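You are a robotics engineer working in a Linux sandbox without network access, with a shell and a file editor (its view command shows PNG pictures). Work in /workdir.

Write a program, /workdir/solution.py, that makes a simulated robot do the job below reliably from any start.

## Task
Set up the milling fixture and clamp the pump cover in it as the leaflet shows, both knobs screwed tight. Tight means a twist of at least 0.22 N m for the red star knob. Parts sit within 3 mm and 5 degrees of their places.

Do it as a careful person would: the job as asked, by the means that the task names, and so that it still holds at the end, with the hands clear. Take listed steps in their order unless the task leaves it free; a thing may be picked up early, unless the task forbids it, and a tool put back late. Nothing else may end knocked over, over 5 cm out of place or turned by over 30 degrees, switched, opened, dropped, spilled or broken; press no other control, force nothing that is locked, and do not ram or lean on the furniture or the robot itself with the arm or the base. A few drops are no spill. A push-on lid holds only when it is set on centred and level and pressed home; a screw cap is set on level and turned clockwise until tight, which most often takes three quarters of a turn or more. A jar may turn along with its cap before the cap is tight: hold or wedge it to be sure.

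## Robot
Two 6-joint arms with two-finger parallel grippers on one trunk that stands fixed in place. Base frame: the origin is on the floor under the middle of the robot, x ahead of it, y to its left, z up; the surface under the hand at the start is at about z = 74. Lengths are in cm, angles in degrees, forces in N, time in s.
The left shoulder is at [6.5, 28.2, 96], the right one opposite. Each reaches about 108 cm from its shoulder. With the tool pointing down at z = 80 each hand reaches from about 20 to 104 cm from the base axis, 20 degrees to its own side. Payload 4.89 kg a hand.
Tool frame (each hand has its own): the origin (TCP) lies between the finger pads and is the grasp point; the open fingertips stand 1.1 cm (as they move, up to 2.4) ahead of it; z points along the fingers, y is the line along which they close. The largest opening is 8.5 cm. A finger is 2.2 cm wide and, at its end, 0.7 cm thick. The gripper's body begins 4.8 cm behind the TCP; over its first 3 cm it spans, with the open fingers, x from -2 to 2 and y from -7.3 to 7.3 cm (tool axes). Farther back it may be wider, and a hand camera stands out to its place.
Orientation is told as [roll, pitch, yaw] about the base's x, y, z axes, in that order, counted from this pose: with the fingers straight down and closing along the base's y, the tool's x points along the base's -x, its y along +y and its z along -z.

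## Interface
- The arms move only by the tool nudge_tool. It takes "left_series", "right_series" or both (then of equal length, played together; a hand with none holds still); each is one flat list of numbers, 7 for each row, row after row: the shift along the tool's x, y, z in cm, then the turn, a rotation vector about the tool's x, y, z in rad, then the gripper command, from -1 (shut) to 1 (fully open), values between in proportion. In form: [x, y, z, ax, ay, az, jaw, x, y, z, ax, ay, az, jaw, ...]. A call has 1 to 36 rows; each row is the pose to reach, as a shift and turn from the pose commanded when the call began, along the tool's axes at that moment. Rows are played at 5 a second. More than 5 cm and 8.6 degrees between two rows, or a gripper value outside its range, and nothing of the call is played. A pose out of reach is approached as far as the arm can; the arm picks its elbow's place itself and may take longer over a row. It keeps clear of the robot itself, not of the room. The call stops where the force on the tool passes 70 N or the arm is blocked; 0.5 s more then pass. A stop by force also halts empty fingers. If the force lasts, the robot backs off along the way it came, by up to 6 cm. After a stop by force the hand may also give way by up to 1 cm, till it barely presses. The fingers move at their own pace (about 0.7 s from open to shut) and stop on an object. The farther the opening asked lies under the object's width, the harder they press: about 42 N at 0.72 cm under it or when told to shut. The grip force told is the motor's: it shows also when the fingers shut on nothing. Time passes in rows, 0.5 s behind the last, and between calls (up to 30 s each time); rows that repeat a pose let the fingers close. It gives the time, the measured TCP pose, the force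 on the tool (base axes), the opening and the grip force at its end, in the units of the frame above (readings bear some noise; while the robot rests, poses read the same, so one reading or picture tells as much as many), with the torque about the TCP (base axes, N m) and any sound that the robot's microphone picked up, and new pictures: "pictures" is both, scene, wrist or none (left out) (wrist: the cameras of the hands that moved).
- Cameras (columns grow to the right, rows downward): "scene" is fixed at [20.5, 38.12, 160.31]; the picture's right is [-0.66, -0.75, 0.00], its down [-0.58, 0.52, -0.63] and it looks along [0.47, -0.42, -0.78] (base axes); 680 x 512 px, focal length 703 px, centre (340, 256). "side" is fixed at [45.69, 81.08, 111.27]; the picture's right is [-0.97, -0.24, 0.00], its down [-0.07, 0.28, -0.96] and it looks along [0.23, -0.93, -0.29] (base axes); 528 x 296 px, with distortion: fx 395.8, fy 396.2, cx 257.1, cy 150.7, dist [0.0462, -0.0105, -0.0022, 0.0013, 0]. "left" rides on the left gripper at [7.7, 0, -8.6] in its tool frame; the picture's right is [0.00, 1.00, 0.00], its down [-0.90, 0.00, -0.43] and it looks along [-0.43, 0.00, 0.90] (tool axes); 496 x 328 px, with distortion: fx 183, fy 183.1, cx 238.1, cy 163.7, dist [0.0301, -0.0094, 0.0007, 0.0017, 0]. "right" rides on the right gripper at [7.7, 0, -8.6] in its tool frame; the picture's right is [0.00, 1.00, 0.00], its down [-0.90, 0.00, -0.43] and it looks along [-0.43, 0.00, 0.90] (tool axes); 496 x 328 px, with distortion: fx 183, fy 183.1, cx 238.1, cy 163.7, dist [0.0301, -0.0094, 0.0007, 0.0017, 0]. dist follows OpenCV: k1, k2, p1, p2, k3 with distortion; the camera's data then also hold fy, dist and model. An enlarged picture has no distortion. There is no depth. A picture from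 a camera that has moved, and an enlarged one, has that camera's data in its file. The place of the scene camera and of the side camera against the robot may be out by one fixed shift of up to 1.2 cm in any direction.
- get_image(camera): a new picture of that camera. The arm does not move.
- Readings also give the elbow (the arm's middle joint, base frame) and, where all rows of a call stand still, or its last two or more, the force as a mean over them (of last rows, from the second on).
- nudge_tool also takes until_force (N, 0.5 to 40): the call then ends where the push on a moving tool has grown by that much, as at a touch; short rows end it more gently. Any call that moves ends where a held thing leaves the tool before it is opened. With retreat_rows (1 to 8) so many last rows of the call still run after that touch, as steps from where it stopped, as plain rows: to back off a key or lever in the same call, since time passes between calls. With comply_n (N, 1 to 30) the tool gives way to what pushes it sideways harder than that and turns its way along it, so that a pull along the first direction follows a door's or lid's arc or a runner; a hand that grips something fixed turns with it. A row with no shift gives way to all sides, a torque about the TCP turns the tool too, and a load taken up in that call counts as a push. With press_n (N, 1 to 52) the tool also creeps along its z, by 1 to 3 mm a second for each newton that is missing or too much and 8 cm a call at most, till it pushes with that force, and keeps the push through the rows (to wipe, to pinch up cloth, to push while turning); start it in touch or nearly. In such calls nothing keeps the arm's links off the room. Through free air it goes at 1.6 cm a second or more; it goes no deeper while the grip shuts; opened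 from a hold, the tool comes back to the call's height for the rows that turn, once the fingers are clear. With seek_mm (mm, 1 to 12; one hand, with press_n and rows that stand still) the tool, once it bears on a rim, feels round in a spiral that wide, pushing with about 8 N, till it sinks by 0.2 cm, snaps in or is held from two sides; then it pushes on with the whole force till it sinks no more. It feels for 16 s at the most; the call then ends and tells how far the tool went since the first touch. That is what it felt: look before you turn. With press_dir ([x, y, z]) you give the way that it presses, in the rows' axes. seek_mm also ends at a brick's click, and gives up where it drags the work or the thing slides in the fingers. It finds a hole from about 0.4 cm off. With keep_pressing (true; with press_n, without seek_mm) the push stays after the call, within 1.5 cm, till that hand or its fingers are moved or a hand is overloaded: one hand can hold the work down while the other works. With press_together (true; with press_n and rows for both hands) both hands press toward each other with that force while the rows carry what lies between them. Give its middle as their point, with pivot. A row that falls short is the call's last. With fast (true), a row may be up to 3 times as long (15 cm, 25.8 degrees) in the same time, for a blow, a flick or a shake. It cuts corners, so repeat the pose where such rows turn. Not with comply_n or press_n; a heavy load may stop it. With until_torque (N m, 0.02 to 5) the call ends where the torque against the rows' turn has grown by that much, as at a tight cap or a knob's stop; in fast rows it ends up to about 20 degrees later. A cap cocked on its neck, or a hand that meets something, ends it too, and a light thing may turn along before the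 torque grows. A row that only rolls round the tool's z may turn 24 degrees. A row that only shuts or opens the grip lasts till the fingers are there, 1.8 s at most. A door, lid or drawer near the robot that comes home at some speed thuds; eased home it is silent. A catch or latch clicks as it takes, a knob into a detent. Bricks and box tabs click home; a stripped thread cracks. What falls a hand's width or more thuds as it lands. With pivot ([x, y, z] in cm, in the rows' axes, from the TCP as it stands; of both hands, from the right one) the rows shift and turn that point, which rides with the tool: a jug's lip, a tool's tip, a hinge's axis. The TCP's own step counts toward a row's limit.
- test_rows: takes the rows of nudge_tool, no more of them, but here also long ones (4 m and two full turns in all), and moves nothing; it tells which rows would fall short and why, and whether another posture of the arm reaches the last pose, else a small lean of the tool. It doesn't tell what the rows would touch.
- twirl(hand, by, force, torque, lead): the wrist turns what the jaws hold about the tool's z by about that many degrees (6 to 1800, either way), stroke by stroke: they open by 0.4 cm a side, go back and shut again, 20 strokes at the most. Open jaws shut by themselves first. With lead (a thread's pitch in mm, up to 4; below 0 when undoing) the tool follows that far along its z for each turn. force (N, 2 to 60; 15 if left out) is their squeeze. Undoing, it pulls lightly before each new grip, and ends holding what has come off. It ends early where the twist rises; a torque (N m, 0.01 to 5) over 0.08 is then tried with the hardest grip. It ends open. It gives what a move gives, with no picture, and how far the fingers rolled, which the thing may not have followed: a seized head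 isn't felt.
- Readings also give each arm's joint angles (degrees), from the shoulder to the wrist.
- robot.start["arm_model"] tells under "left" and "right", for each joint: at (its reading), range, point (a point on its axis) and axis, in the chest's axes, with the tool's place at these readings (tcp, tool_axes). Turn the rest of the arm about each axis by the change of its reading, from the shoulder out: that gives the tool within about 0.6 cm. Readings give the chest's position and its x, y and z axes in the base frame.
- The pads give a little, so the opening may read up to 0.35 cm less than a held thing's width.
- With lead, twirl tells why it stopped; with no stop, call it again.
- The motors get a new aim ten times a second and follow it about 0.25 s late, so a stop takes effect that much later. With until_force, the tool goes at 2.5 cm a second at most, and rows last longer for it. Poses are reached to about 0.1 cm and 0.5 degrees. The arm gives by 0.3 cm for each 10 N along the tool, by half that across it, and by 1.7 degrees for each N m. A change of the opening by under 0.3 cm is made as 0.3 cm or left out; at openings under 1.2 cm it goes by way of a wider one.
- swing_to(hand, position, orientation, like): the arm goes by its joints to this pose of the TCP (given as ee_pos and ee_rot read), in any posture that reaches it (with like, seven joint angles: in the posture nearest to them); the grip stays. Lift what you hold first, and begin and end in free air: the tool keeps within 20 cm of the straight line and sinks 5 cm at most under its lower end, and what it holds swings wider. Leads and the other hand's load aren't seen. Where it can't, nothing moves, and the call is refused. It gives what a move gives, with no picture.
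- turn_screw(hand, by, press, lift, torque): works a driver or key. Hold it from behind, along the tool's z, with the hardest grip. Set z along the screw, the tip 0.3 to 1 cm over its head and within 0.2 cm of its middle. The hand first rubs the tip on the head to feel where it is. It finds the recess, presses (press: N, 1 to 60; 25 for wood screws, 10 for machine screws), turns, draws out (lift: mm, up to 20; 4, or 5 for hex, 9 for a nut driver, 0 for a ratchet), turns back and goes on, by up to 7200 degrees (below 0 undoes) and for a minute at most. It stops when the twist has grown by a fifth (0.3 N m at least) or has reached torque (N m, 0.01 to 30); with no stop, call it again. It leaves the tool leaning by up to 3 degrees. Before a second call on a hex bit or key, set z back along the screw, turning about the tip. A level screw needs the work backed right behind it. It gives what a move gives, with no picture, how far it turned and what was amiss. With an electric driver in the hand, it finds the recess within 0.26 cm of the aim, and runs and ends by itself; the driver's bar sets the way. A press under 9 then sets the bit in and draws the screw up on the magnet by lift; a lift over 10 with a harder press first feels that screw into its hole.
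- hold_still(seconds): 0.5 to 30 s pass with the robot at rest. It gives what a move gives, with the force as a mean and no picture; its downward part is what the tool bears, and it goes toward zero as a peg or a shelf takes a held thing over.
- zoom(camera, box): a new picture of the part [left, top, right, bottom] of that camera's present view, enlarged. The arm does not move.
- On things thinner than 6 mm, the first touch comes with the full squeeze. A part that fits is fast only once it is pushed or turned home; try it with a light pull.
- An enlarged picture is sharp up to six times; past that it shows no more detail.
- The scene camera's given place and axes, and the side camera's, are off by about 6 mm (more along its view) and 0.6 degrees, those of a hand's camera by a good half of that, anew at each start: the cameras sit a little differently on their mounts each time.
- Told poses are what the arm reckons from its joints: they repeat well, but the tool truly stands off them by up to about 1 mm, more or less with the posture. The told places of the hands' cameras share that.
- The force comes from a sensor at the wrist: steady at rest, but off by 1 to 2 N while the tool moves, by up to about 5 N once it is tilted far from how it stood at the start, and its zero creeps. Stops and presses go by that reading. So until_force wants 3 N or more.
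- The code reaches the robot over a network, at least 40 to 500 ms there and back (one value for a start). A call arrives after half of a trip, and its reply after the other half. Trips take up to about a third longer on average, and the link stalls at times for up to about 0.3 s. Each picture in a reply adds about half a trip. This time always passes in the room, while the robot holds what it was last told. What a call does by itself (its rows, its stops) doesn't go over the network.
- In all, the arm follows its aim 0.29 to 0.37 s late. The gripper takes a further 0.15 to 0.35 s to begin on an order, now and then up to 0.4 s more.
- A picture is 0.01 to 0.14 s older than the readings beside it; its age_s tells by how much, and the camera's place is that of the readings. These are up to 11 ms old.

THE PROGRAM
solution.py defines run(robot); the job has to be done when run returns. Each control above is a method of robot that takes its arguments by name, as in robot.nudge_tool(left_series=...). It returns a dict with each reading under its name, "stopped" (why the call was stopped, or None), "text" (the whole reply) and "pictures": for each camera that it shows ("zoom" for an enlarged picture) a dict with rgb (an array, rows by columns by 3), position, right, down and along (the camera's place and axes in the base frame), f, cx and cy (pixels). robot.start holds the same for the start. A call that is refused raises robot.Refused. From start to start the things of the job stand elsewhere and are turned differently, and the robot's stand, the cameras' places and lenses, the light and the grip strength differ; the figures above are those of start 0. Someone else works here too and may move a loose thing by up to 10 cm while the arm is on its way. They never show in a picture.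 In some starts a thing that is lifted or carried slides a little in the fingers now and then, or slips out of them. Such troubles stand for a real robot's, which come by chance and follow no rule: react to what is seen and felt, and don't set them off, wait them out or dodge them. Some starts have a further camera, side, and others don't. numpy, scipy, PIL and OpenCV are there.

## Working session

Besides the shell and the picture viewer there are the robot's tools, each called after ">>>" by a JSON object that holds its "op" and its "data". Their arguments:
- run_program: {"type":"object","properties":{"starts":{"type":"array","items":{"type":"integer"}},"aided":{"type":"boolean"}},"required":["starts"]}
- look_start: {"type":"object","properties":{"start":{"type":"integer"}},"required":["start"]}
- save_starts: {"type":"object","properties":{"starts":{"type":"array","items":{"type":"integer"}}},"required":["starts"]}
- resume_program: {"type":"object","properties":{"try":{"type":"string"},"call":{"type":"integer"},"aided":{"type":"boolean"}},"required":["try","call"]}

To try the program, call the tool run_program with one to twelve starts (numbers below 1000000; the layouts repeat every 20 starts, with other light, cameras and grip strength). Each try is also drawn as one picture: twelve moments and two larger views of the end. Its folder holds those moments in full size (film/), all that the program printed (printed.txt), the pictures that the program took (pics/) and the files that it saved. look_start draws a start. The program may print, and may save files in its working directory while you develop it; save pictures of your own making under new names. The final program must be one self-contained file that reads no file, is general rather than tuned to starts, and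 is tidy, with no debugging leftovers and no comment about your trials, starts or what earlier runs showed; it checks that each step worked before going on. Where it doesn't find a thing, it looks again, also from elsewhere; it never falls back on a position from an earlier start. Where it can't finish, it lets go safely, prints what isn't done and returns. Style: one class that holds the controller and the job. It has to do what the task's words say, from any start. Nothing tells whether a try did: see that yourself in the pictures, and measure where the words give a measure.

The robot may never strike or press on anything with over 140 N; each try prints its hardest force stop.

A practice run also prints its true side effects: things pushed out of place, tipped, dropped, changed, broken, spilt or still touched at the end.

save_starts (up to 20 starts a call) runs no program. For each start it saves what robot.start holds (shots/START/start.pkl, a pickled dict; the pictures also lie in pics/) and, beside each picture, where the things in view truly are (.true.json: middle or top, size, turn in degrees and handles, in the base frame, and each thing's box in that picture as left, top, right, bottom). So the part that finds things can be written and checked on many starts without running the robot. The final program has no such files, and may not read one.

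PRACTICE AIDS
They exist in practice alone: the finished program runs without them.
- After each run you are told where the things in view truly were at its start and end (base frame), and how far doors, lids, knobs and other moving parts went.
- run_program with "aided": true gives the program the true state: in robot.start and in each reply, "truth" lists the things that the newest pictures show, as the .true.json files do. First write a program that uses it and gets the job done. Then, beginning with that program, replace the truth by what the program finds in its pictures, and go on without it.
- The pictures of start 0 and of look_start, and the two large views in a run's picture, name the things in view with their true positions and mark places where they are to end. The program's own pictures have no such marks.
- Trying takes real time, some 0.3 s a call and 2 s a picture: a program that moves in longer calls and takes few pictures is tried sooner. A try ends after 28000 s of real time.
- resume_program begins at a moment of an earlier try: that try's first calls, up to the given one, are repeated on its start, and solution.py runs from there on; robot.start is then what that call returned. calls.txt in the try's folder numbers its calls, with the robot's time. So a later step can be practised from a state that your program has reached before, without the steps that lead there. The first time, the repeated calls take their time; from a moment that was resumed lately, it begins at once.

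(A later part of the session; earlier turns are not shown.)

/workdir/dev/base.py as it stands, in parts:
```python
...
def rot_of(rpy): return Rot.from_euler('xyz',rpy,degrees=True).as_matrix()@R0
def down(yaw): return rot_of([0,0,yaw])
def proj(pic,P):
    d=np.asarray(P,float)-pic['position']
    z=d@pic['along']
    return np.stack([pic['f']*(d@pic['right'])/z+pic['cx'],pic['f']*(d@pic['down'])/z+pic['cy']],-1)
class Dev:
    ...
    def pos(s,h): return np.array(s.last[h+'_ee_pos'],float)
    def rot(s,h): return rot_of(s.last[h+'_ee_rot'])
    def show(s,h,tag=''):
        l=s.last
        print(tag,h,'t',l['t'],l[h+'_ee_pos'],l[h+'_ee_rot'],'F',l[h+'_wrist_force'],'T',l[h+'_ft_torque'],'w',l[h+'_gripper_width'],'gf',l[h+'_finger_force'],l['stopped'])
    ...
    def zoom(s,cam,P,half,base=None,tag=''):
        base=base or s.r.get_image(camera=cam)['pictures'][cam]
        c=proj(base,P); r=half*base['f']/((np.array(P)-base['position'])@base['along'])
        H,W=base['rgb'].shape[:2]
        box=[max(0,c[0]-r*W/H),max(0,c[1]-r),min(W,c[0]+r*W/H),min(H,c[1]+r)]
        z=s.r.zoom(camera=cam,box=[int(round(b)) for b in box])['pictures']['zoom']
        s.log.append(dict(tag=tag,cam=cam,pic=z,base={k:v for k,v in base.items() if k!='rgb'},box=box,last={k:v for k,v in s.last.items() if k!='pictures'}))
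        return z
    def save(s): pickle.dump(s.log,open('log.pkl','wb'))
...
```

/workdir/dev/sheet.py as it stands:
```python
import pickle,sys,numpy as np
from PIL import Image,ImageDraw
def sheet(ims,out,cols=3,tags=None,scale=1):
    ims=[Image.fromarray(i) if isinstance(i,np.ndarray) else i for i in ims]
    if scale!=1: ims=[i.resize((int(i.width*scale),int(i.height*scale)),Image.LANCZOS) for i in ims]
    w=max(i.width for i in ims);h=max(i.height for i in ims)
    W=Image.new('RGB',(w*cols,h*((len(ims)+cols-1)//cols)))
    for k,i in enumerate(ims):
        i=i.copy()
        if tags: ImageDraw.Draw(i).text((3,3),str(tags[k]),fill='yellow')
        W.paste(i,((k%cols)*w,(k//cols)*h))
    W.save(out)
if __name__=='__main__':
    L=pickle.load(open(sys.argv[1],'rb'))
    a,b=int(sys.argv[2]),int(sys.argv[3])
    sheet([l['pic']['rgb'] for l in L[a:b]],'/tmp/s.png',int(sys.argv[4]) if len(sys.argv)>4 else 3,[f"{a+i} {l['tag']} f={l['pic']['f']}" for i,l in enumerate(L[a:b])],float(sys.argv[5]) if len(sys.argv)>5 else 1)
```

View /tmp/s.png

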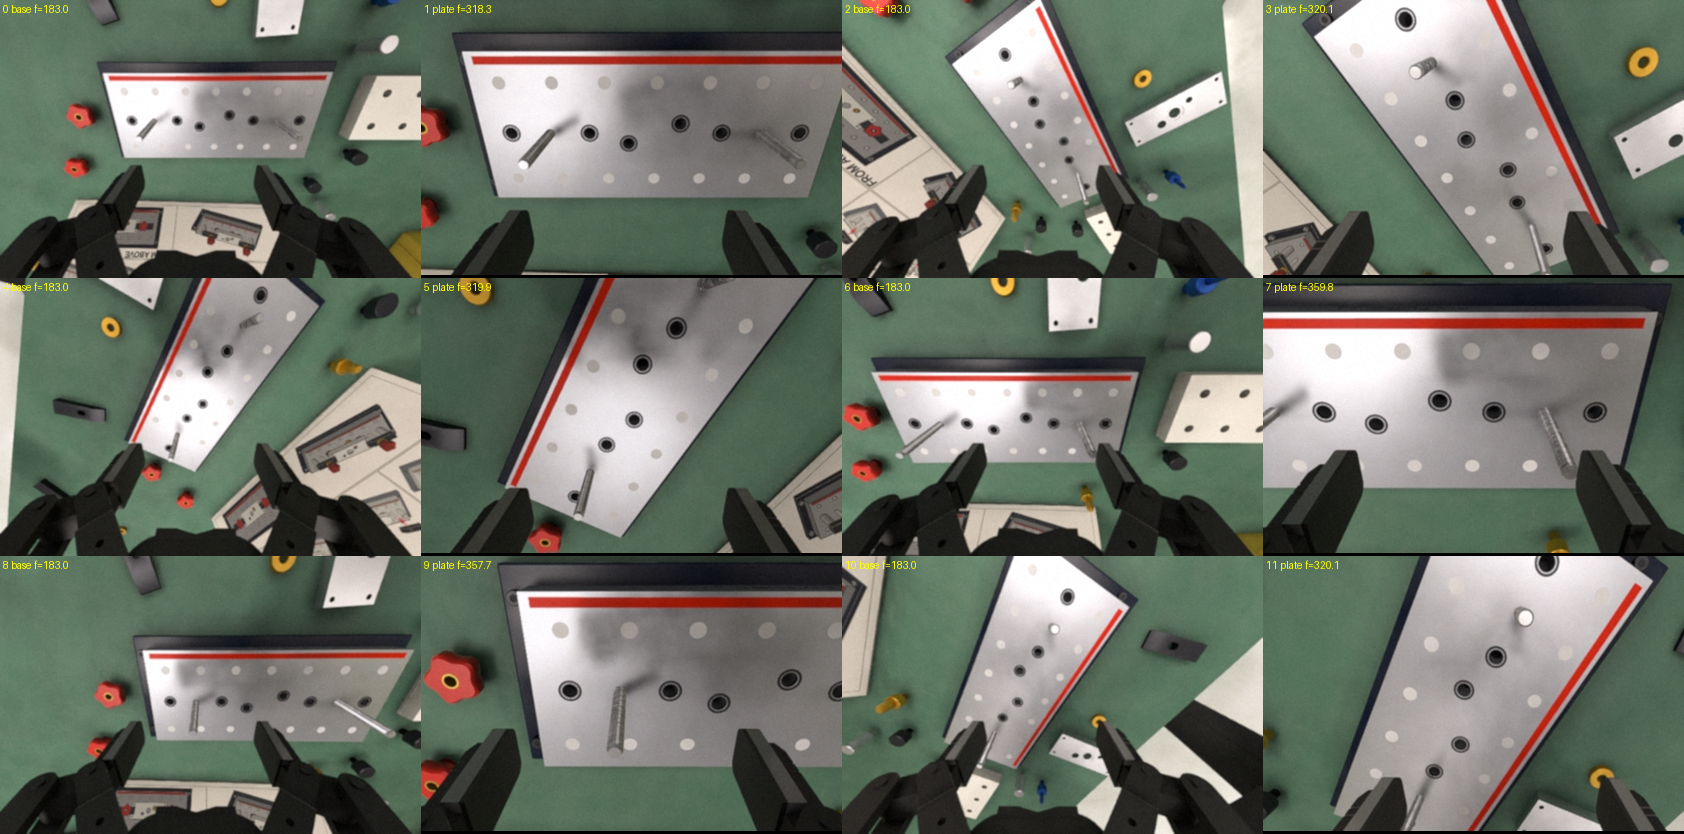

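```bash
cd /workdir; cat > /tmp/ba.py <<'EOF'
import sys,pickle,numpy as np,cv2
sys.path.insert(0,'dev')
from base import *
from scipy.optimize import least_squares
from scipy.ndimage import map_coordinates
L=[l for l in pickle.load(open('runs/004_start0/log.pkl','rb')) if l['tag']=='plate']
def ray(pic,uv):
    uv=np.asarray(uv,float); return pic['along']+((uv[...,0:1]-pic['cx'])*pic['right']+(uv[...,1:2]-pic['cy'])*pic['down'])/pic['f']
def onz(pic,uv,z):
    r=ray(pic,uv); return pic['position']+r*((z-pic['position'][2])/r[...,2:3])
obs=[]
for i,l in enumerate(L):
    pic=l['pic']; g=pic['rgb'].mean(2).astype(np.float32)
    bg=cv2.medianBlur(g.astype(np.uint8),61).astype(np.float32)
    m=((g<bg*0.7)&(bg>90)).astype(np.uint8)
    cs,_=cv2.findContours(m,cv2.RETR_EXTERNAL,cv2.CHAIN_APPROX_NONE)
    out=[]
    for c in cs:
        if len(c)<20: continue
        P=onz(pic,c[:,0].astype(float),78)[:,:2]
        (x,y),(a,b),_=cv2.fitEllipse((P*100).astype(np.float32))
        if 130<a<200 and 130<b<200:
            c0=np.array([x,y])/100
            t=np.linspace(0,2*np.pi,48,endpoint=False); rr=np.linspace(0.66,1.05,40)
            Q=np.stack([c0[0]+np.cos(t)[:,None]*rr,c0[1]+np.sin(t)[:,None]*rr,np.full((48,40),78.)],-1)
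            uv=proj(pic,Q); v=map_coordinates(g,[uv[...,1],uv[...,0]],order=1)
            dv=np.gradient(v,axis=1); k=dv.argmax(1)
            w=np.clip(dv-0.5*dv.max(1,keepdims=True),0,None)*(abs(np.arange(40)-k[:,None])<7)
            r=(w*rr).sum(1)/w.sum(1)
            E=proj(pic,np.stack([c0[0]+np.cos(t)*r,c0[1]+np.sin(t)*r,np.full(48,78.)],-1))
            out.append(c0.round(2)); obs.append((i,c0,E))
    print(i,l['cam'],[tuple(map(float,o)) for o in sorted(out,key=lambda o:o[1])])
ys=np.array([-7.9,-1.9,1.1,5.1,8.3,14.2])
H0=np.array([[72,-8.3],[72,-2.2],[73,1],[71,5],[72,8.2],[72,14.3]])
def cam(pic,x):
    M=np.stack([pic['right'],pic['down'],pic['along']],1); M2=M@Rot.from_rotvec(x[3:6]).as_matrix()
    return dict(pic,position=pic['position']+M@x[:3],right=M2[:,0],down=M2[:,1],along=M2[:,2])
for hand in('left','right'):
    O=[(i,int(np.argmin(abs(H0[:,1]-c[1]))),E) for i,c,E in obs if L[i]['cam']==hand and np.linalg.norm(H0-c,axis=1).min()<2]
    def res(x,ret=False):
        out=[]
        for i,k,E in O:
            P=onz(cam(L[i]['pic'],x),E,x[6])[:,:2]-x[8+2*k:10+2*k]
            r=np.linalg.norm(P,axis=1)-x[7]; out.append(r)
            if ret: print(i,k,(P.mean(0)*10).round(2),end=';')
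        return np.concatenate(out)
    x0=np.r_[np.zeros(6),78,.85,H0.ravel()]
    s=least_squares(res,x0,loss='soft_l1',f_scale=.02)
    x=s.x; print(hand,x[:3].round(3),np.degrees(x[3:6]).round(2),'z',x[6],'r',x[7],'rms',np.median(abs(s.fun)))
    Hh=x[8:].reshape(6,2); print(Hh.round(3), (Hh-Hh.mean(0)).round(3)); res(x,True); print()
    pickle.dump(x,open(f'/tmp/cal_{hand}.pkl','wb'))
EOF
python3 /tmp/ba.py
```

```text
0 left [(72.28, -6.67), (72.28, -0.44), (73.15, 2.68), (71.5, 6.78), (72.28, 10.11), (72.28, 16.36)]
1 left [(72.65, -6.82), (72.64, -0.59), (73.51, 2.53), (71.84, 6.63), (72.63, 9.96)]
2 left [(72.25, -0.08), (73.13, 3.04), (71.46, 7.13), (72.25, 10.45)]
3 left [(72.22, -0.22), (73.09, 2.87), (71.44, 6.93), (72.21, 10.24), (72.21, 16.46)]
4 left [(72.22, -6.85), (72.22, -0.65), (73.09, 2.46), (75.71, 4.59), (71.45, 6.54)]
5 left [(72.86, -0.34), (73.74, 2.76), (72.08, 6.85), (72.86, 10.15)]
6 left [(72.47, 0.18), (73.34, 3.3), (71.68, 7.37), (72.45, 10.69)]
7 right [(72.58, -7.28), (72.59, -0.7), (73.54, 2.59), (71.79, 6.91), (72.62, 10.42), (72.63, 17.01)]
8 right [(72.63, -7.11), (72.67, -0.55), (73.6, 2.74), (98.1, 4.56), (71.85, 7.09), (72.7, 10.62)]
9 right [(72.41, -0.72), (73.35, 2.58), (71.6, 6.9), (72.43, 10.39)]
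10 right [(72.69, -0.96), (73.63, 2.35), (71.87, 6.72), (72.71, 10.25), (72.72, 16.9)]
11 right [(72.71, -7.16), (72.73, -0.5), (73.67, 2.82), (71.91, 7.19)]
left [ -0.692 -94.542 206.986] [4.08 0.59 7.39] z -144.88351567910968 r 1.6968675873431331 rms 0.31771950600521004
[[73.164 -5.63 ]
 [70.951 -1.678]
 [72.799  1.917]
 [71.052  3.016]
 [72.812  7.413]
 [72.    14.3  ]] [[ 1.034 -8.853]
 [-1.178 -4.901]
 [ 0.669 -1.306]
 [-1.078 -0.207]
 [ 0.682  4.19 ]
 [-0.13  11.077]]
0 2 [10.7   7.44];0 4 [11.62 10.25];0 2 [  1.24 -15.09];0 0 [-8.34 15.18];0 4 [  2.4  -14.85];1 4 [12.75  9.47];1 4 [  4.32 -14.03];1 2 [13.5  8.7];1 2 [  4.48 -13.86];1 0 [-4.27 14.04];2 2 [ -6.85 -16.71];2 4 [ -6.22 -18.04];3 2 [-6.34 20.54];3 2 [-14.92   0.75];3 4 [-13.44  -6.06];4 2 [  5.53 -20.76];4 1 [15.   -6.03];4 0 [-13.21  -9.11];4 3 [16.02 -0.32];5 4 [-12.55 -10.56];5 2 [-3.85 14.75];5 2 [-12.84  -6.77];6 2 [-13.71  -4.97];6 4 [-13.81  -6.88];
right [-0.069  8.498  0.292] [27.56 -2.67 21.19] z 101.67857188996724 r 13.026771334221706 rms 0.01685579886129407
[[6.0021000e+01 3.9330000e+00]
 [6.0147000e+01 4.6830000e+00]
 [6.0067000e+01 3.6100000e+00]
 [6.0475992e+04 8.0492750e+03]
 [6.0054000e+01 2.7640000e+00]
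 [7.2000000e+01 1.4300000e+01]] [[-10071.359  -1342.494]
 [-10071.233  -1341.744]
 [-10071.313  -1342.818]
 [ 50344.612   6702.848]
 [-10071.326  -1343.664]
 [-10059.38   -1332.128]]
7 2 [130.05  -8.07];7 1 [128.84 -19.36];7 0 [129.63 -13.08];7 4 [130.18   1.35];8 4 [130.33   2.71];8 2 [130.24  -6.67];8 2 [129.82  -7.27];8 0 [129.67 -12.15];9 1 [128.94 -18.45];9 2 [130.11  -7.26];9 4 [130.24   2.11];10 2 [113.65  63.54];10 1 [116.55  58.2 ];10 4 [113.67  63.73];11 2 [105.39 -76.47];11 2 [108.89 -71.51];11 0 [113.75 -63.49];11 4 [104.99 -77.2 ];
```

```bash
cd /workdir; sed -i 's/^H0=.*/H0=np.array([[72.5,-6.9],[72.5,-.5],[73.3,2.7],[71.7,6.9],[72.5,10.3],[72.5,16.6]])/; s/<2\]/<1.2]/' /tmp/ba.py; python3 /tmp/ba.py | tail -32
```

```text
6 left [(72.47, 0.18), (73.34, 3.3), (71.68, 7.37), (72.45, 10.69)]
7 right [(72.58, -7.28), (72.59, -0.7), (73.54, 2.59), (71.79, 6.91), (72.62, 10.42), (72.63, 17.01)]
8 right [(72.63, -7.11), (72.67, -0.55), (73.6, 2.74), (98.1, 4.56), (71.85, 7.09), (72.7, 10.62)]
9 right [(72.41, -0.72), (73.35, 2.58), (71.6, 6.9), (72.43, 10.39)]
10 right [(72.69, -0.96), (73.63, 2.35), (71.87, 6.72), (72.71, 10.25), (72.72, 16.9)]
11 right [(72.71, -7.16), (72.73, -0.5), (73.67, 2.82), (71.91, 7.19)]
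left [ 0.311  0.57  -1.291] [-0.36 -0.19 -0.01] z 78.91071027173922 r 0.7447655905040945 rms 0.008805935050016422
[[72.565 -6.71 ]
 [72.577 -0.305]
 [73.48   2.899]
 [71.777  7.107]
 [72.579 10.515]
 [72.573 16.934]] [[ -0.027 -11.783]
 [ -0.015  -5.379]
 [  0.888  -2.175]
 [ -0.815   2.034]
 [ -0.013   5.442]
 [ -0.018  11.861]]
0 2 [-0.24  0.04];0 5 [-0.12 -0.1 ];0 4 [-0.19  0.  ];0 1 [-0.21  0.05];0 0 [-0.14  0.06];0 3 [-0.23  0.02];1 4 [-0.06  0.19];1 3 [-0.14  0.02];1 2 [-0.11 -0.01];1 1 [-0.12 -0.03];1 0 [-0.03  0.11];2 1 [ 0.03 -0.02];2 2 [ 0.03 -0.02];2 3 [ 0.03 -0.03];2 4 [ 0.06 -0.18];3 2 [ 0.07 -0.02];3 5 [0.06 0.06];3 4 [0.02 0.06];3 1 [ 0.06 -0.02];3 3 [0.03 0.04];4 2 [ 0.07 -0.15];4 1 [ 0.09 -0.17];4 0 [ 0.17 -0.23];4 3 [ 0.07 -0.16];5 4 [0.11 0.25];5 3 [0.05 0.11];5 2 [ 0.04 -0.01];5 1 [0.04 0.04];6 1 [0.13 0.09];6 2 [0.09 0.13];6 3 [0.09 0.  ];6 4 [ 0.09 -0.07];
right [ 0.131 -0.44   1.486] [ 0.36  0.04 -0.17] z 77.03524871606952 r 0.7481149734922568 rms 0.007262630199279474
[[72.517 -6.847]
 [72.511 -0.453]
 [73.408  2.746]
 [71.704  6.942]
 [72.501 10.34 ]
 [72.495 16.738]] [[-6.0000e-03 -1.1758e+01]
 [-1.2000e-02 -5.3640e+00]
 [ 8.8500e-01 -2.1650e+00]
 [-8.1900e-01  2.0310e+00]
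 [-2.2000e-02  5.4290e+00]
 [-2.7000e-02  1.1827e+01]]
7 2 [ 0.05 -0.01];7 5 [-0.   -0.06];7 4 [ 0.03 -0.03];7 1 [0.02 0.05];7 0 [0.01 0.1 ];7 3 [ 0.06 -0.06];8 4 [-0.01  0.09];8 3 [-0.08 -0.05];8 2 [-0.02 -0.1 ];8 1 [-0.02 -0.08];8 0 [-0.09  0.05];9 1 [-0.1   0.07];9 2 [-0.07  0.1 ];9 3 [-0.04 -0.01];9 4 [-0.02 -0.03];10 2 [0.04 0.02];10 5 [-0.01  0.09];10 4 [0.01 0.07];10 1 [0.04 0.06];10 3 [0.01 0.02];11 2 [0.04 0.05];11 1 [ 0.06 -0.01];11 0 [ 0.01 -0.14];11 3 [0.02 0.12];
```

```bash
cd /workdir; cat > dev/base2.py <<'EOF'
class Dev2(Dev):
    def __init__(s,robot):
        super().__init__(robot)
        s.cmd={h:[s.pos(h),s.rot(h)] for h in('left','right')}; s.n={'left':1,'right':1}
    def sync(s,h): s.cmd[h]=[s.pos(h),s.rot(h)]; s.n[h]=1
    def move(s,h,p=None,R=None,width=None,step=4.,hold=1,free=True,**kw):
        p0,Ra=s.cmd[h]
        p=p0 if p is None else np.array(p,float); R=Ra if R is None else R
        if width is not None: s.jaw[h]=float(np.clip(width/4.25-1,-1,1))
        d=Ra.T@(p-p0); rv=Rot.from_matrix(Ra.T@R).as_rotvec()
        n=max(1,math.ceil(np.linalg.norm(d)/step),math.ceil(np.degrees(np.linalg.norm(rv))/8))
        rows=[[*(d*k/n),*(rv*k/n),s.jaw[h]] for k in range(1,n+1)]
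        rows+= [rows[-1]]*hold
        s.last=s.r.nudge_tool(**{h+'_series':[float(v) for r in rows[:36] for v in r]},**kw)
        if 'press_n' in kw: s.sync(h)
        elif s.last['stopped']:
            u=(p-p0)/max(np.linalg.norm(p-p0),1e-9); s.cmd[h]=[p0+u*((s.pos(h)-p0)@u),R]
        else:
            s.cmd[h]=[p,R]
            if free and np.linalg.norm(d)>1:
                s.n[h]+=1; g=max(.1,1/s.n[h]); s.cmd[h][0]=p+g*(s.pos(h)-p)
                s.cmd[h][1]=Rot.from_rotvec(g*Rot.from_matrix(s.rot(h)@R.T).as_rotvec()).as_matrix()@R
        return s.last
    def tr(s,name,cam='scene'):
        t=s.r.get_image(camera=cam).get('truth',[])
        print('   truth',[(x['centre'],x['yaw'],x['tilt']) for x in t if name in x['name']]); return [x for x in t if name in x['name']]
def tip(w): return float(np.interp(w,[0,1.8,2.4,3.5,5,6,8.5],[2.38,2.42,2.38,2.28,2.05,1.87,1.08]))
EOF
cat > dev/e3.py <<'EOF'
def run(robot):
    d=Dev2(robot)
    side=robot.start['pictures']['side']; sc=robot.start['pictures']['scene']
    d.move('right',[55,-35,98])
    h='left'
    # gripper shape
    for yaw,w in ((-76+90,2.4),(-76+0,2.4),(-76,8.5),(-76,5.5)):
        d.move(h,[58,30,92],down(yaw),width=w,hold=4); d.show(h,'shape')
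        d.zoom('side',[58,30,99],12,base=side,tag='shape')
    d.move(h,[58,30,92],down(0))
    X,Y=72.54,5.03
    def peg(name,k,hole,w,gz,yaw,spig=1.4,off=0):
        t=d.tr(name); t=[x for x in t if x['centre'][2]<77][k]; c=np.array(t['centre'])
        d.move(h,[c[0],c[1],88],down(0),width=w+1.6)
        t=d.tr(name,h); t=min(t,key=lambda x:np.linalg.norm(np.array(x['centre'])-c)); c=np.array(t['centre'])
        if t['tilt']>5: print('fallen'); return
        d.move(h,[c[0],c[1],88],down(0))
        z=74+gz+tip(w)
        d.move(h,[c[0],c[1],z],step=2); 
        d.move(h,width=0,hold=0); d.show(h,'grip')
        d.move(h,[c[0],c[1],90],step=2); d.show(h,'lift')
        d.zoom(h,d.pos(h)-[0,0,2],2.5,tag='held '+name)
        d.move(h,[X+hole[0],Y+hole[1]+off,90],down(yaw))
        d.move(h,[X+hole[0],Y+hole[1]+off,z+4.5],step=2); d.show(h,'above')
        d.zoom(h,d.pos(h)-[0,0,3],3,tag='above '+name); d.tr(name,h)
        d.move(h,[X+hole[0],Y+hole[1]+off,z+4-spig-.5],step=.15,until_force=6); d.show(h,'in %.2f'%(d.pos(h)[2]-z-4))
        d.move(h,press_n=15,hold=6); d.show(h,'press %.2f'%(d.pos(h)[2]-z-4))
        d.move(h,width=w+1,hold=2); d.show(h,'open'); d.sync(h)
        d.move(h,[X+hole[0],Y+hole[1],90],step=2); d.tr(name,h)
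        d.zoom(h,[X+hole[0],Y+hole[1],79],3,tag='placed '+name)
    peg('rest pad',1,(0,5.4),2.4,1.7,90)
    peg('rest pad',0,(0,-5.4),2.4,1.7,90,off=.1)
    peg('large',0,(-.8,2.0),2.0,1.65,90)
    peg('small',0,(.9,-2.2),2.0,1.65,90,off=.2)
    d.save()
EOF
cat dev/base.py dev/base2.py dev/e3.py > solution.py
```

```text
(no output)
```

>>> {"op": "run_program", "data": {"starts": [0], "aided": true}}

```text
start 0: the program ran to its end; ended at 123 s after 94 calls; force stops 0; side effects: none; picture: runs/005_start0/film.png
truly, at the start (base frame, cm): rest pad middle [85.4, 23.2, 75.5], turned -165.0 degrees; heel post middle [63.5, 23.3, 76.3], turned 59.0 degrees; rest pad middle [79.3, 28.3, 75.5], turned -32.0 degrees; heel post middle [90.7, 26.5, 76.3], turned -26.0 degrees; large locating pin middle [87.2, 16.5, 76.3], turned 163.0 degrees; small locating pin middle [58.5, 23.7, 76.3], turned -96.0 degrees; aluminium pump cover middle [55.7, 11.9, 74.8], turned -177.0 degrees; strap clamp middle [56.2, -32.3, 74.6], turned 151.0 degrees; thick washer middle [73.5, -38.7, 74.4], turned 5.0 degrees; strap clamp middle [57.0, -9.4, 74.6], turned -165.0 degrees; thick washer middle [58.0, 5.1, 74.4], turned 26.0 degrees; red star knob middle [81.8, -19.0, 75.1], turned 77.0 degrees; red star knob middle [72.4, -15.0, 75.1], turned -71.0 degrees; white pin stand middle [71.5, 33.0, 75.0], turned -90.0 degrees
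truly, at the end (base frame, cm): rest pad middle [72.5, -0.4, 77.5], turned -79.0 degrees; heel post middle [63.5, 23.3, 76.3], turned 59.0 degrees; rest pad middle [72.5, 10.4, 77.5], turned 58.0 degrees; heel post middle [90.7, 26.5, 76.3], turned -26.0 degrees; large locating pin middle [71.7, 7.0, 78.3], turned -107.0 degrees; small locating pin middle [74.5, 0.9, 78.4], turned 34.0 degrees; aluminium pump cover middle [55.7, 11.9, 74.8], turned -177.0 degrees; strap clamp middle [56.2, -32.3, 74.6], turned 151.0 degrees; thick washer middle [73.5, -38.7, 74.4], turned 5.0 degrees; strap clamp middle [57.0, -9.4, 74.6], turned -165.0 degrees; thick washer middle [58.0, 5.1, 74.4], turned 26.0 degrees; red star knob middle [81.8, -19.0, 75.1], turned 77.0 degrees; red star knob middle [72.4, -15.0, 75.1], turned -71.0 degrees; leaflet middle [101.2, -2.4, 87.3], turned -92.0 degrees; white pin stand middle [71.5, 33.0, 75.0], turned -90.0 degrees
 left t 62.4 [72.52, -0.25, 81.28] [-0.1, 0.1, 89.6] F [0.5, -0.5, 1.1] T [0.08, 0.11, 0.01] w 2.35 gf 41.9 stopped in row 12 (left hand): the force on the tool changed by as much as was asked; the commanded pose now lies on the row's line, as far along as the tool got
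press -2.19 left t 64.5 [72.54, -0.4, 79.89] [-0.1, 0.2, 89.6] F [-3.0, -2.0, 13.0] T [0.06, 0.18, 0.02] w 2.35 gf 41.3 None
open left t 66.7 [72.56, -0.41, 79.9] [-0.1, 0.1, 89.6] F [-0.2, 0.0, 0.5] T [-0.01, -0.01, 0.01] w 3.43 gf 0.1 None
   truth [([72.5, -0.4, 77.5], -76.0, 0), ([72.5, 10.4, 77.5], 58.0, 0)]
   truth [([87.2, 16.5, 76.3], 163.0, 0)]
   truth [([87.2, 16.5, 76.3], 163.0, 0)]
grip left t 77.4 [87.16, 16.56, 77.83] [0.2, 0.1, 0.3] F [0.5, 0.4, 0.8] T [-0.01, 0.07, 0.0] w 2.0 gf 42.2 None
lift left t 79.8 [87.13, 16.58, 89.8] [0.2, 0.1, 0.3] F [0.2, 0.0, -1.1] T [0.01, 0.03, 0.0] w 2.0 gf 41.3 None
above left t 85.1 [71.69, 7.08, 82.48] [0.0, 0.4, 90.0] F [0.6, 0.3, -0.6] T [-0.04, 0.09, 0.02] w 2.0 gf 41.9 None
   truth [([71.7, 7.1, 80.9], -107.0, 1)]
in -1.91 left t 89.7 [71.75, 6.97, 80.15] [-0.1, 0.2, 90.0] F [-0.4, -3.6, 0.4] T [-0.1, -0.01, 0.02] w 2.0 gf 41.5 None
press -2.24 left t 91.8 [71.77, 6.96, 79.82] [-0.2, 0.1, 90.0] F [-3.1, -0.1, 15.9] T [-0.02, 0.09, -0.01] w 2.0 gf 41.7 None
open left t 93.9 [71.77, 6.96, 79.83] [-0.1, 0.0, 90.0] F [-0.4, 0.7, -0.1] T [-0.09, -0.04, 0.01] w 3.04 gf 0.1 None
   truth [([71.7, 7.0, 78.3], -107.0, 0)]
   truth [([58.5, 23.7, 76.3], -96.0, 0)]
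   truth [([58.5, 23.7, 76.3], -96.0, 0)]
grip left t 104.7 [58.5, 23.72, 77.8] [-0.1, -0.3, -0.2] F [-0.3, 0.2, 0.4] T [-0.05, -0.02, 0.01] w 2.0 gf 41.9 None
lift left t 107.0 [58.47, 23.73, 89.79] [-0.1, -0.3, -0.2] F [-0.2, -0.3, -0.2] T [0.04, -0.02, -0.02] w 2.0 gf 41.4 None
above left t 112.4 [73.46, 3.03, 82.42] [0.0, -0.1, 89.9] F [0.1, -0.1, 0.1] T [0.02, 0.04, 0.0] w 2.0 gf 41.9 None
   truth [([73.4, 3.1, 80.9], -6.0, 0)]
in -0.88 left t 115.9 [73.52, 3.01, 81.18] [0.0, -0.1, 89.9] F [0.4, -0.2, 1.0] T [0.03, 0.1, 0.01] w 2.0 gf 41.8 stopped in row 12 (left hand): the force on the tool changed by as much as was asked; the commanded pose now lies on the row's line, as far along as the tool got
press -0.90 left t 118.1 [73.54, 2.98, 81.16] [-0.2, -0.1, 89.9] F [-0.6, -0.3, 12.9] T [0.05, 0.12, 0.02] w 1.96 gf 41.5 None
open left t 120.3 [73.54, 2.98, 81.17] [-0.3, 0.0, 89.9] F [0.3, -0.4, -0.1] T [0.06, 0.06, 0.01] w 3.04 gf 0.0 None
   truth [([74.5, 0.9, 78.4], 34.0, 90)]
```

```bash
cd /workdir; head -c 3000 runs/005*/printed.txt | cut -c1-400;  python3 dev/sheet.py runs/005_start0/log.pkl 0 20 4 0.85
```

```text
shape left t 4.8 [58.01, 30.01, 91.96] [-0.2, -0.2, 14.0] F [0.1, 0.6, 0.5] T [-0.05, 0.03, 0.0] w 2.4 gf 0.0 None
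shape left t 8.9 [58.02, 29.96, 91.96] [0.0, 0.1, -75.9] F [0.5, 0.2, 0.4] T [-0.03, 0.07, -0.02] w 2.4 gf 0.0 None
shape left t 11.6 [58.02, 29.96, 91.96] [0.0, 0.1, -75.9] F [0.1, 0.4, 0.5] T [-0.06, 0.01, -0.03] w 8.47 gf 0.1 None
shape left t 14.1 [58.02, 29.96, 91.96] [0.0, 0.1, -75.9] F [0.3, 0.5, 0.5] T [-0.06, 0.05, -0.02] w 5.48 gf 0.1 None
   truth [([85.4, 23.2, 75.5], -165.0, 0), ([79.3, 28.3, 75.5], -32.0, 0)]
   truth [([85.4, 23.2, 75.5], -165.0, 0), ([79.3, 28.3, 75.5], -32.0, 0)]
grip left t 24.1 [79.29, 28.32, 78.1] [0.0, 0.0, 0.2] F [0.2, -0.3, 0.2] T [0.09, 0.01, 0.01] w 2.35 gf 41.9 None
lift left t 26.2 [79.28, 28.31, 90.01] [0.0, 0.0, 0.2] F [-0.2, -0.5, -0.9] T [0.08, 0.0, -0.01] w 2.35 gf 41.8 None
above left t 31.7 [72.53, 10.44, 82.59] [0.2, -0.1, 90.0] F [-0.2, -0.1, -0.4] T [0.03, -0.02, -0.01] w 2.35 gf 42.5 None
   truth [([85.4, 23.2, 75.5], -165.0, 0), ([72.5, 10.4, 80.0], 58.0, 0)]
in -1.90 left t 36.5 [72.51, 10.41, 80.18] [0.2, -0.1, 90.0] F [0.2, -0.2, -0.5] T [0.04, 0.04, 0.0] w 2.35 gf 41.1 None
press -1.96 left t 38.6 [72.53, 10.42, 80.12] [0.1, 0.0, 90.0] F [-1.5, 0.0, 14.1] T [-0.02, 0.16, 0.01] w 2.35 gf 42.3 None
open left t 40.8 [72.53, 10.42, 80.12] [0.2, -0.1, 90.0] F [0.4, -0.2, 0.2] T [0.03, 0.07, 0.01] w 3.43 gf 0.0 None
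   truth [([85.4, 23.2, 75.5], -165.0, 0), ([72.5, 10.4, 77.5], 58.0, 0)]
   truth [([85.4, 23.2, 75.5], -165.0, 0), ([72.5, 10.4, 77.5], 58.0, 0)]
   truth [([85.4, 23.2, 75.5], -165.0, 0), ([72.5, 10.4, 77.5], 58.0, 0)]
grip left t 51.4 [85.41, 23.17, 77.91] [0.1, -0.1, 0.1] F [-0.1, -0.5, 0.4] T [0.04, -0.03, 0.01] w 2.35 gf 41.7 None
lift left t 53.5 [85.35, 23.17, 89.83] [0.1, -0.1, 0.1] F [-0.5, 0.2, -0.9] T [-0.03, -0.07, -0.02] w 2.35 gf 41.9 None
above left t 58.9 [72.5, -0.24, 82.45] [-0.1, 0.1, 89.6] F [-0.4, -0.5, 0.0] T [0.08, -0.03, 0.0] w 2.35 gf 41.9 None
   truth [([72.5, -0.2, 80.1], -76.0, 1), ([72.5, 10.4, 77.5], 58.0, 0)]
in -0.80 left t 62.4 [72.52, -0.25, 81.28] [-0.1, 0.1, 89.6] F [0.5, -0.5, 1.1] T [0.08, 0.11, 0.01] w 2.35 gf 41.9 stopped in row 12 (left hand): the force on the tool changed by as much as was asked; the commanded pose now lies on the row's line, as far along as the tool got
press -2.19 left t 64.5 [72.54, -0.4, 79.89] [-0.1, 0.2, 89.6] F [-3.0, -2.0, 13.0] T [0.06, 0.18, 0.02] w 2.35 gf 41.3 None
open left t 66.7 [72.56, -0.41, 79.9] [-0.1, 0.1, 89.6] F [-0.2, 0.0, 0.5] T [-0.01, -0.01, 0.01] w 3.43 gf 0.1 None
   truth [([72.5, -0.4, 77.5], -76.0, 0), ([72.5, 10.4, 77.5], 58.0, 0)]
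   truth [([87.2, 16.5, 76.3], 163.0, 0)]
   truth [([87.2, 16.5, 76.3], 163.0, 0)]
grip left t 77.4 [87.16, 16.56, 77.83] [0.2, 0.1, 0.3] F [0.5, 0.4, 0.8] T [-0.01, 0.07, 0.0] w 2.0 gf 42.2 None
lift left t 79.8 [87.13, 16.58, 89.8] [0.2, 0.1, 0.3] F [0.2, 0.0, -1.1] T [0.01, 0.03, 0.0] w 2.0 gf 41.3 None
above left t 85.1 [71.69, 7.08, 82.48] [0
```

View /tmp/s.png

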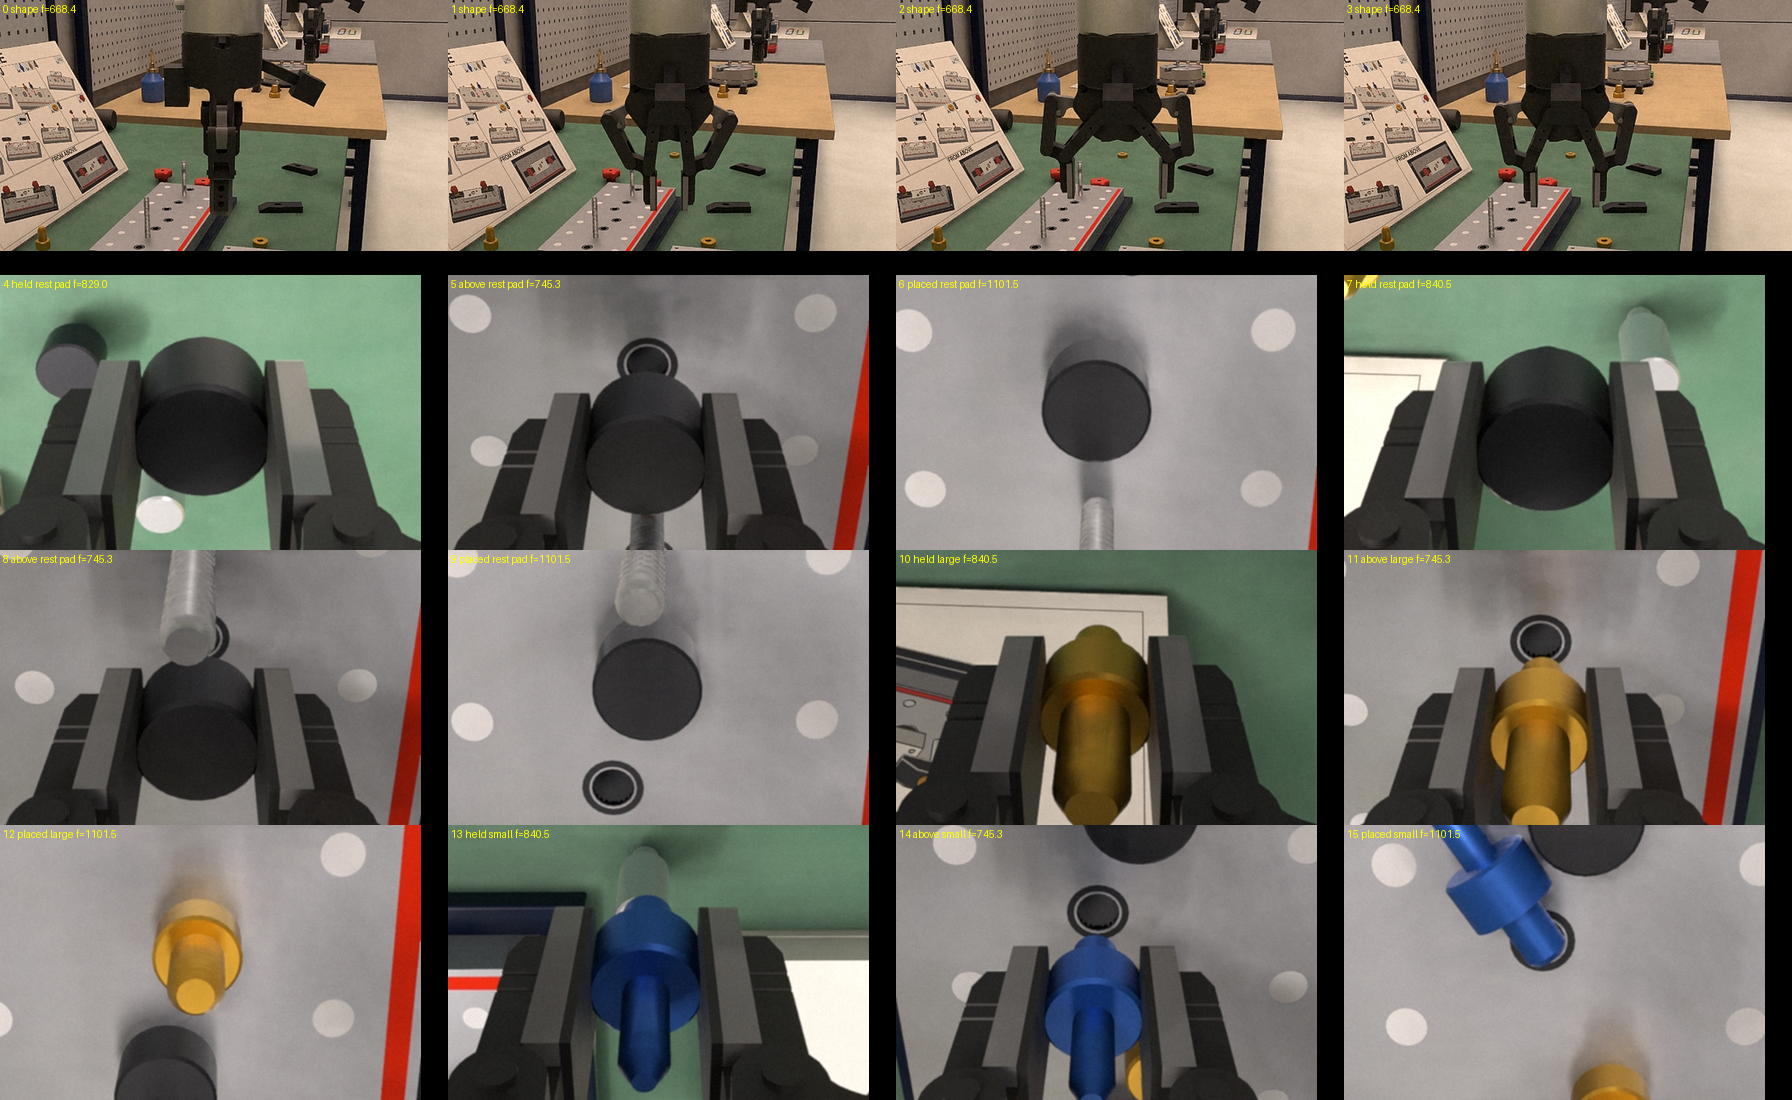

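```bash
cd /workdir; cat > /tmp/gs.py <<'EOF'
import sys,pickle,numpy as np,cv2
sys.path.insert(0,'dev')
from base import *
from sheet import sheet
L=pickle.load(open('runs/005_start0/log.pkl','rb'))
ims=[]
for i,ax in((0,0),(1,1),(3,1),(2,1)):
    l=L[i]; pic=l['pic']; p=np.array(l['last']['left_ee_pos']); R=rot_of(l['last']['left_ee_rot'])
    S=20
    a=np.arange(-12,12,1/S); z=np.arange(-17,4,1/S)
    A,Z=np.meshgrid(a,z)
    P=p+A[...,None]*R[:,ax]+Z[...,None]*R[:,2]
    uv=proj(pic,P).astype(np.float32)
    im=cv2.remap(pic['rgb'],uv[...,0],uv[...,1],cv2.INTER_CUBIC)
    im=(255*(im/255.)**.55).astype(np.uint8)
    for k in range(-12,13,2):
        cv2.line(im,((k+12)*S,0),((k+12)*S,999),(0,255,255) if k else (255,0,0),1); cv2.putText(im,str(k),((k+12)*S+2,410),0,.35,(255,255,0))
    for k in range(-16,4,2):
        cv2.line(im,(0,(k+17)*S),(999,(k+17)*S),(0,255,255) if k else (255,0,0),1); cv2.putText(im,str(k),(2,(k+17)*S-2),0,.35,(255,255,0))
    ims.append(im)
sheet(ims,'/tmp/s.png',2,scale=1.3)
EOF
python3 /tmp/gs.py
```

```text
(no output)
```

View /tmp/s.png

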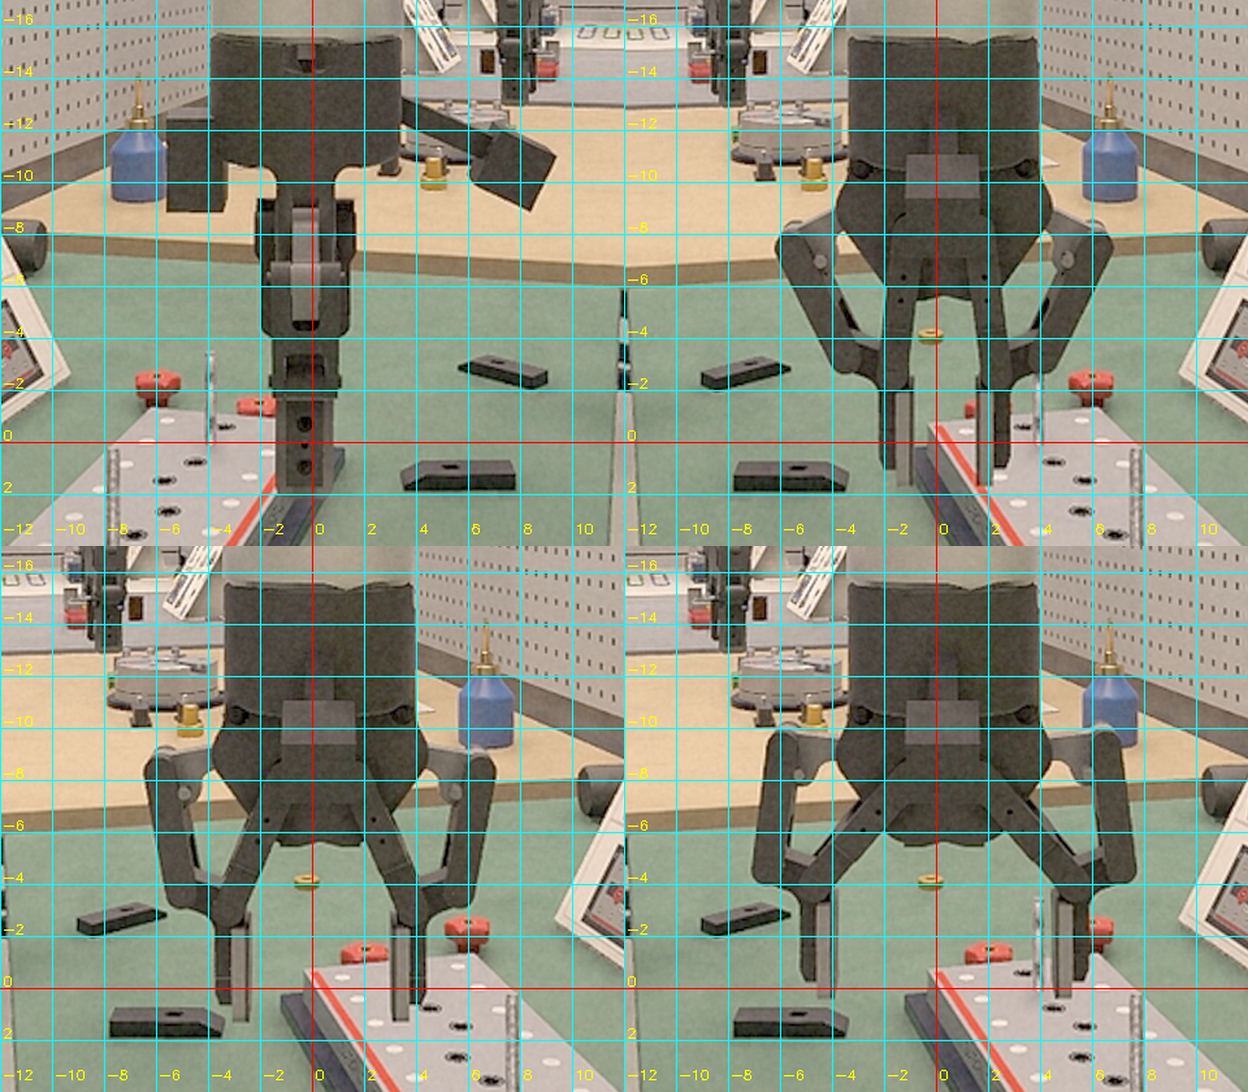

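```bash
cd /workdir; sed -i 's/P=onz(cam(L\[i\]\[.pic.\],x),E,x\[6\])/P=onz(cam(L[i]["pic"],x),E,77.2)/' /tmp/ba.py; python3 /tmp/ba.py | grep -A6 -E '^(left|right)' | cut -c1-150
cat > /tmp/rect.py <<'EOF'
import sys,pickle,numpy as np,cv2
sys.path.insert(0,'dev')
from base import *
from sheet import sheet
def cam(pic,x):
    M=np.stack([pic['right'],pic['down'],pic['along']],1); M2=M@Rot.from_rotvec(x[3:6]).as_matrix()
    return dict(pic,position=pic['position']+M@x[:3],right=M2[:,0],down=M2[:,1],along=M2[:,2])
def rect(l,c,yaw,hx,hy,S,gam=1,g=1):
    pic=cam(l['pic'],pickle.load(open(f"/tmp/cal_{l['cam']}.pkl",'rb')))
    A,B=np.meshgrid(np.arange(-hx,hx,1/S),-np.arange(-hy,hy,1/S)); t=np.radians(yaw)
    P=np.array(c)+A[...,None]*[np.cos(t),np.sin(t),0]+B[...,None]*[-np.sin(t),np.cos(t),0]
    uv=proj(pic,P).astype(np.float32); im=cv2.remap(pic['rgb'],uv[...,0],uv[...,1],cv2.INTER_CUBIC)
    im=(255*(im/255.)**gam).astype(np.uint8); o=im.copy()
    for k in np.arange(-int(hx),hx,g):
        cv2.line(im,(int(round((k+hx)*S)),0),(int(round((k+hx)*S)),9999),(0,255,255) if k else (255,0,0),1); cv2.putText(im,str(k),(int((k+hx)*S)+2,10),0,.35,(255,255,0))
    for k in np.arange(-int(hy),hy,g):
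        cv2.line(im,(0,int(round((k+hy)*S))),(9999,int(round((k+hy)*S))),(0,255,255) if k else (255,0,0),1)
    return (im//2+o//2)
if __name__=='__main__':
    L=pickle.load(open('runs/003_start0/log.pkl','rb'))
    ims=[rect(L[23],[55.7,11.9,75.6],-177,7,3,55),rect(L[24],[56.2,-32.3,75.2],151,4.2,1.8,90,.6),rect(L[26],[57,-9.4,75.2],-165,4.2,1.8,90,.6),
      np.hstack([rect(L[25],[73.5,-38.7,74.8],0,1.5,1.5,110,1,.5),rect(L[28],[81.8,-19,76.3],77,2,2,82.5,1,.5)])]
    P=pickle.load(open('runs/004_start0/log.pkl','rb'))
    ims+=[rect(P[0+1],[72.54,5.03,77.2],-90,17,8,22.5),rect(P[21],[72.54,5.03,77.2],-90,17,8,22.5)]
    sheet(ims,'/tmp/s.png',2)
EOF
python3 /tmp/rect.py
```

```text
left [ 0.315 -0.157  0.255] [-0.34 -0.2  -0.  ] z 76.69393553484429 r 0.7447867932189731 rms 0.009071135358893312
[[72.566 -6.71 ]
 [72.577 -0.305]
 [73.481  2.899]
 [71.778  7.108]
 [72.581 10.516]
 [72.577 16.934]] [[ -0.027 -11.784]
--
right [ 0.129 -0.369  1.338] [ 0.36  0.05 -0.17] z 77.61079862592068 r 0.7480950573758461 rms 0.007199683747629082
[[72.517 -6.848]
 [72.512 -0.454]
 [73.409  2.745]
 [71.705  6.941]
 [72.502 10.339]
 [72.496 16.738]] [[-6.0000e-03 -1.1758e+01]
```

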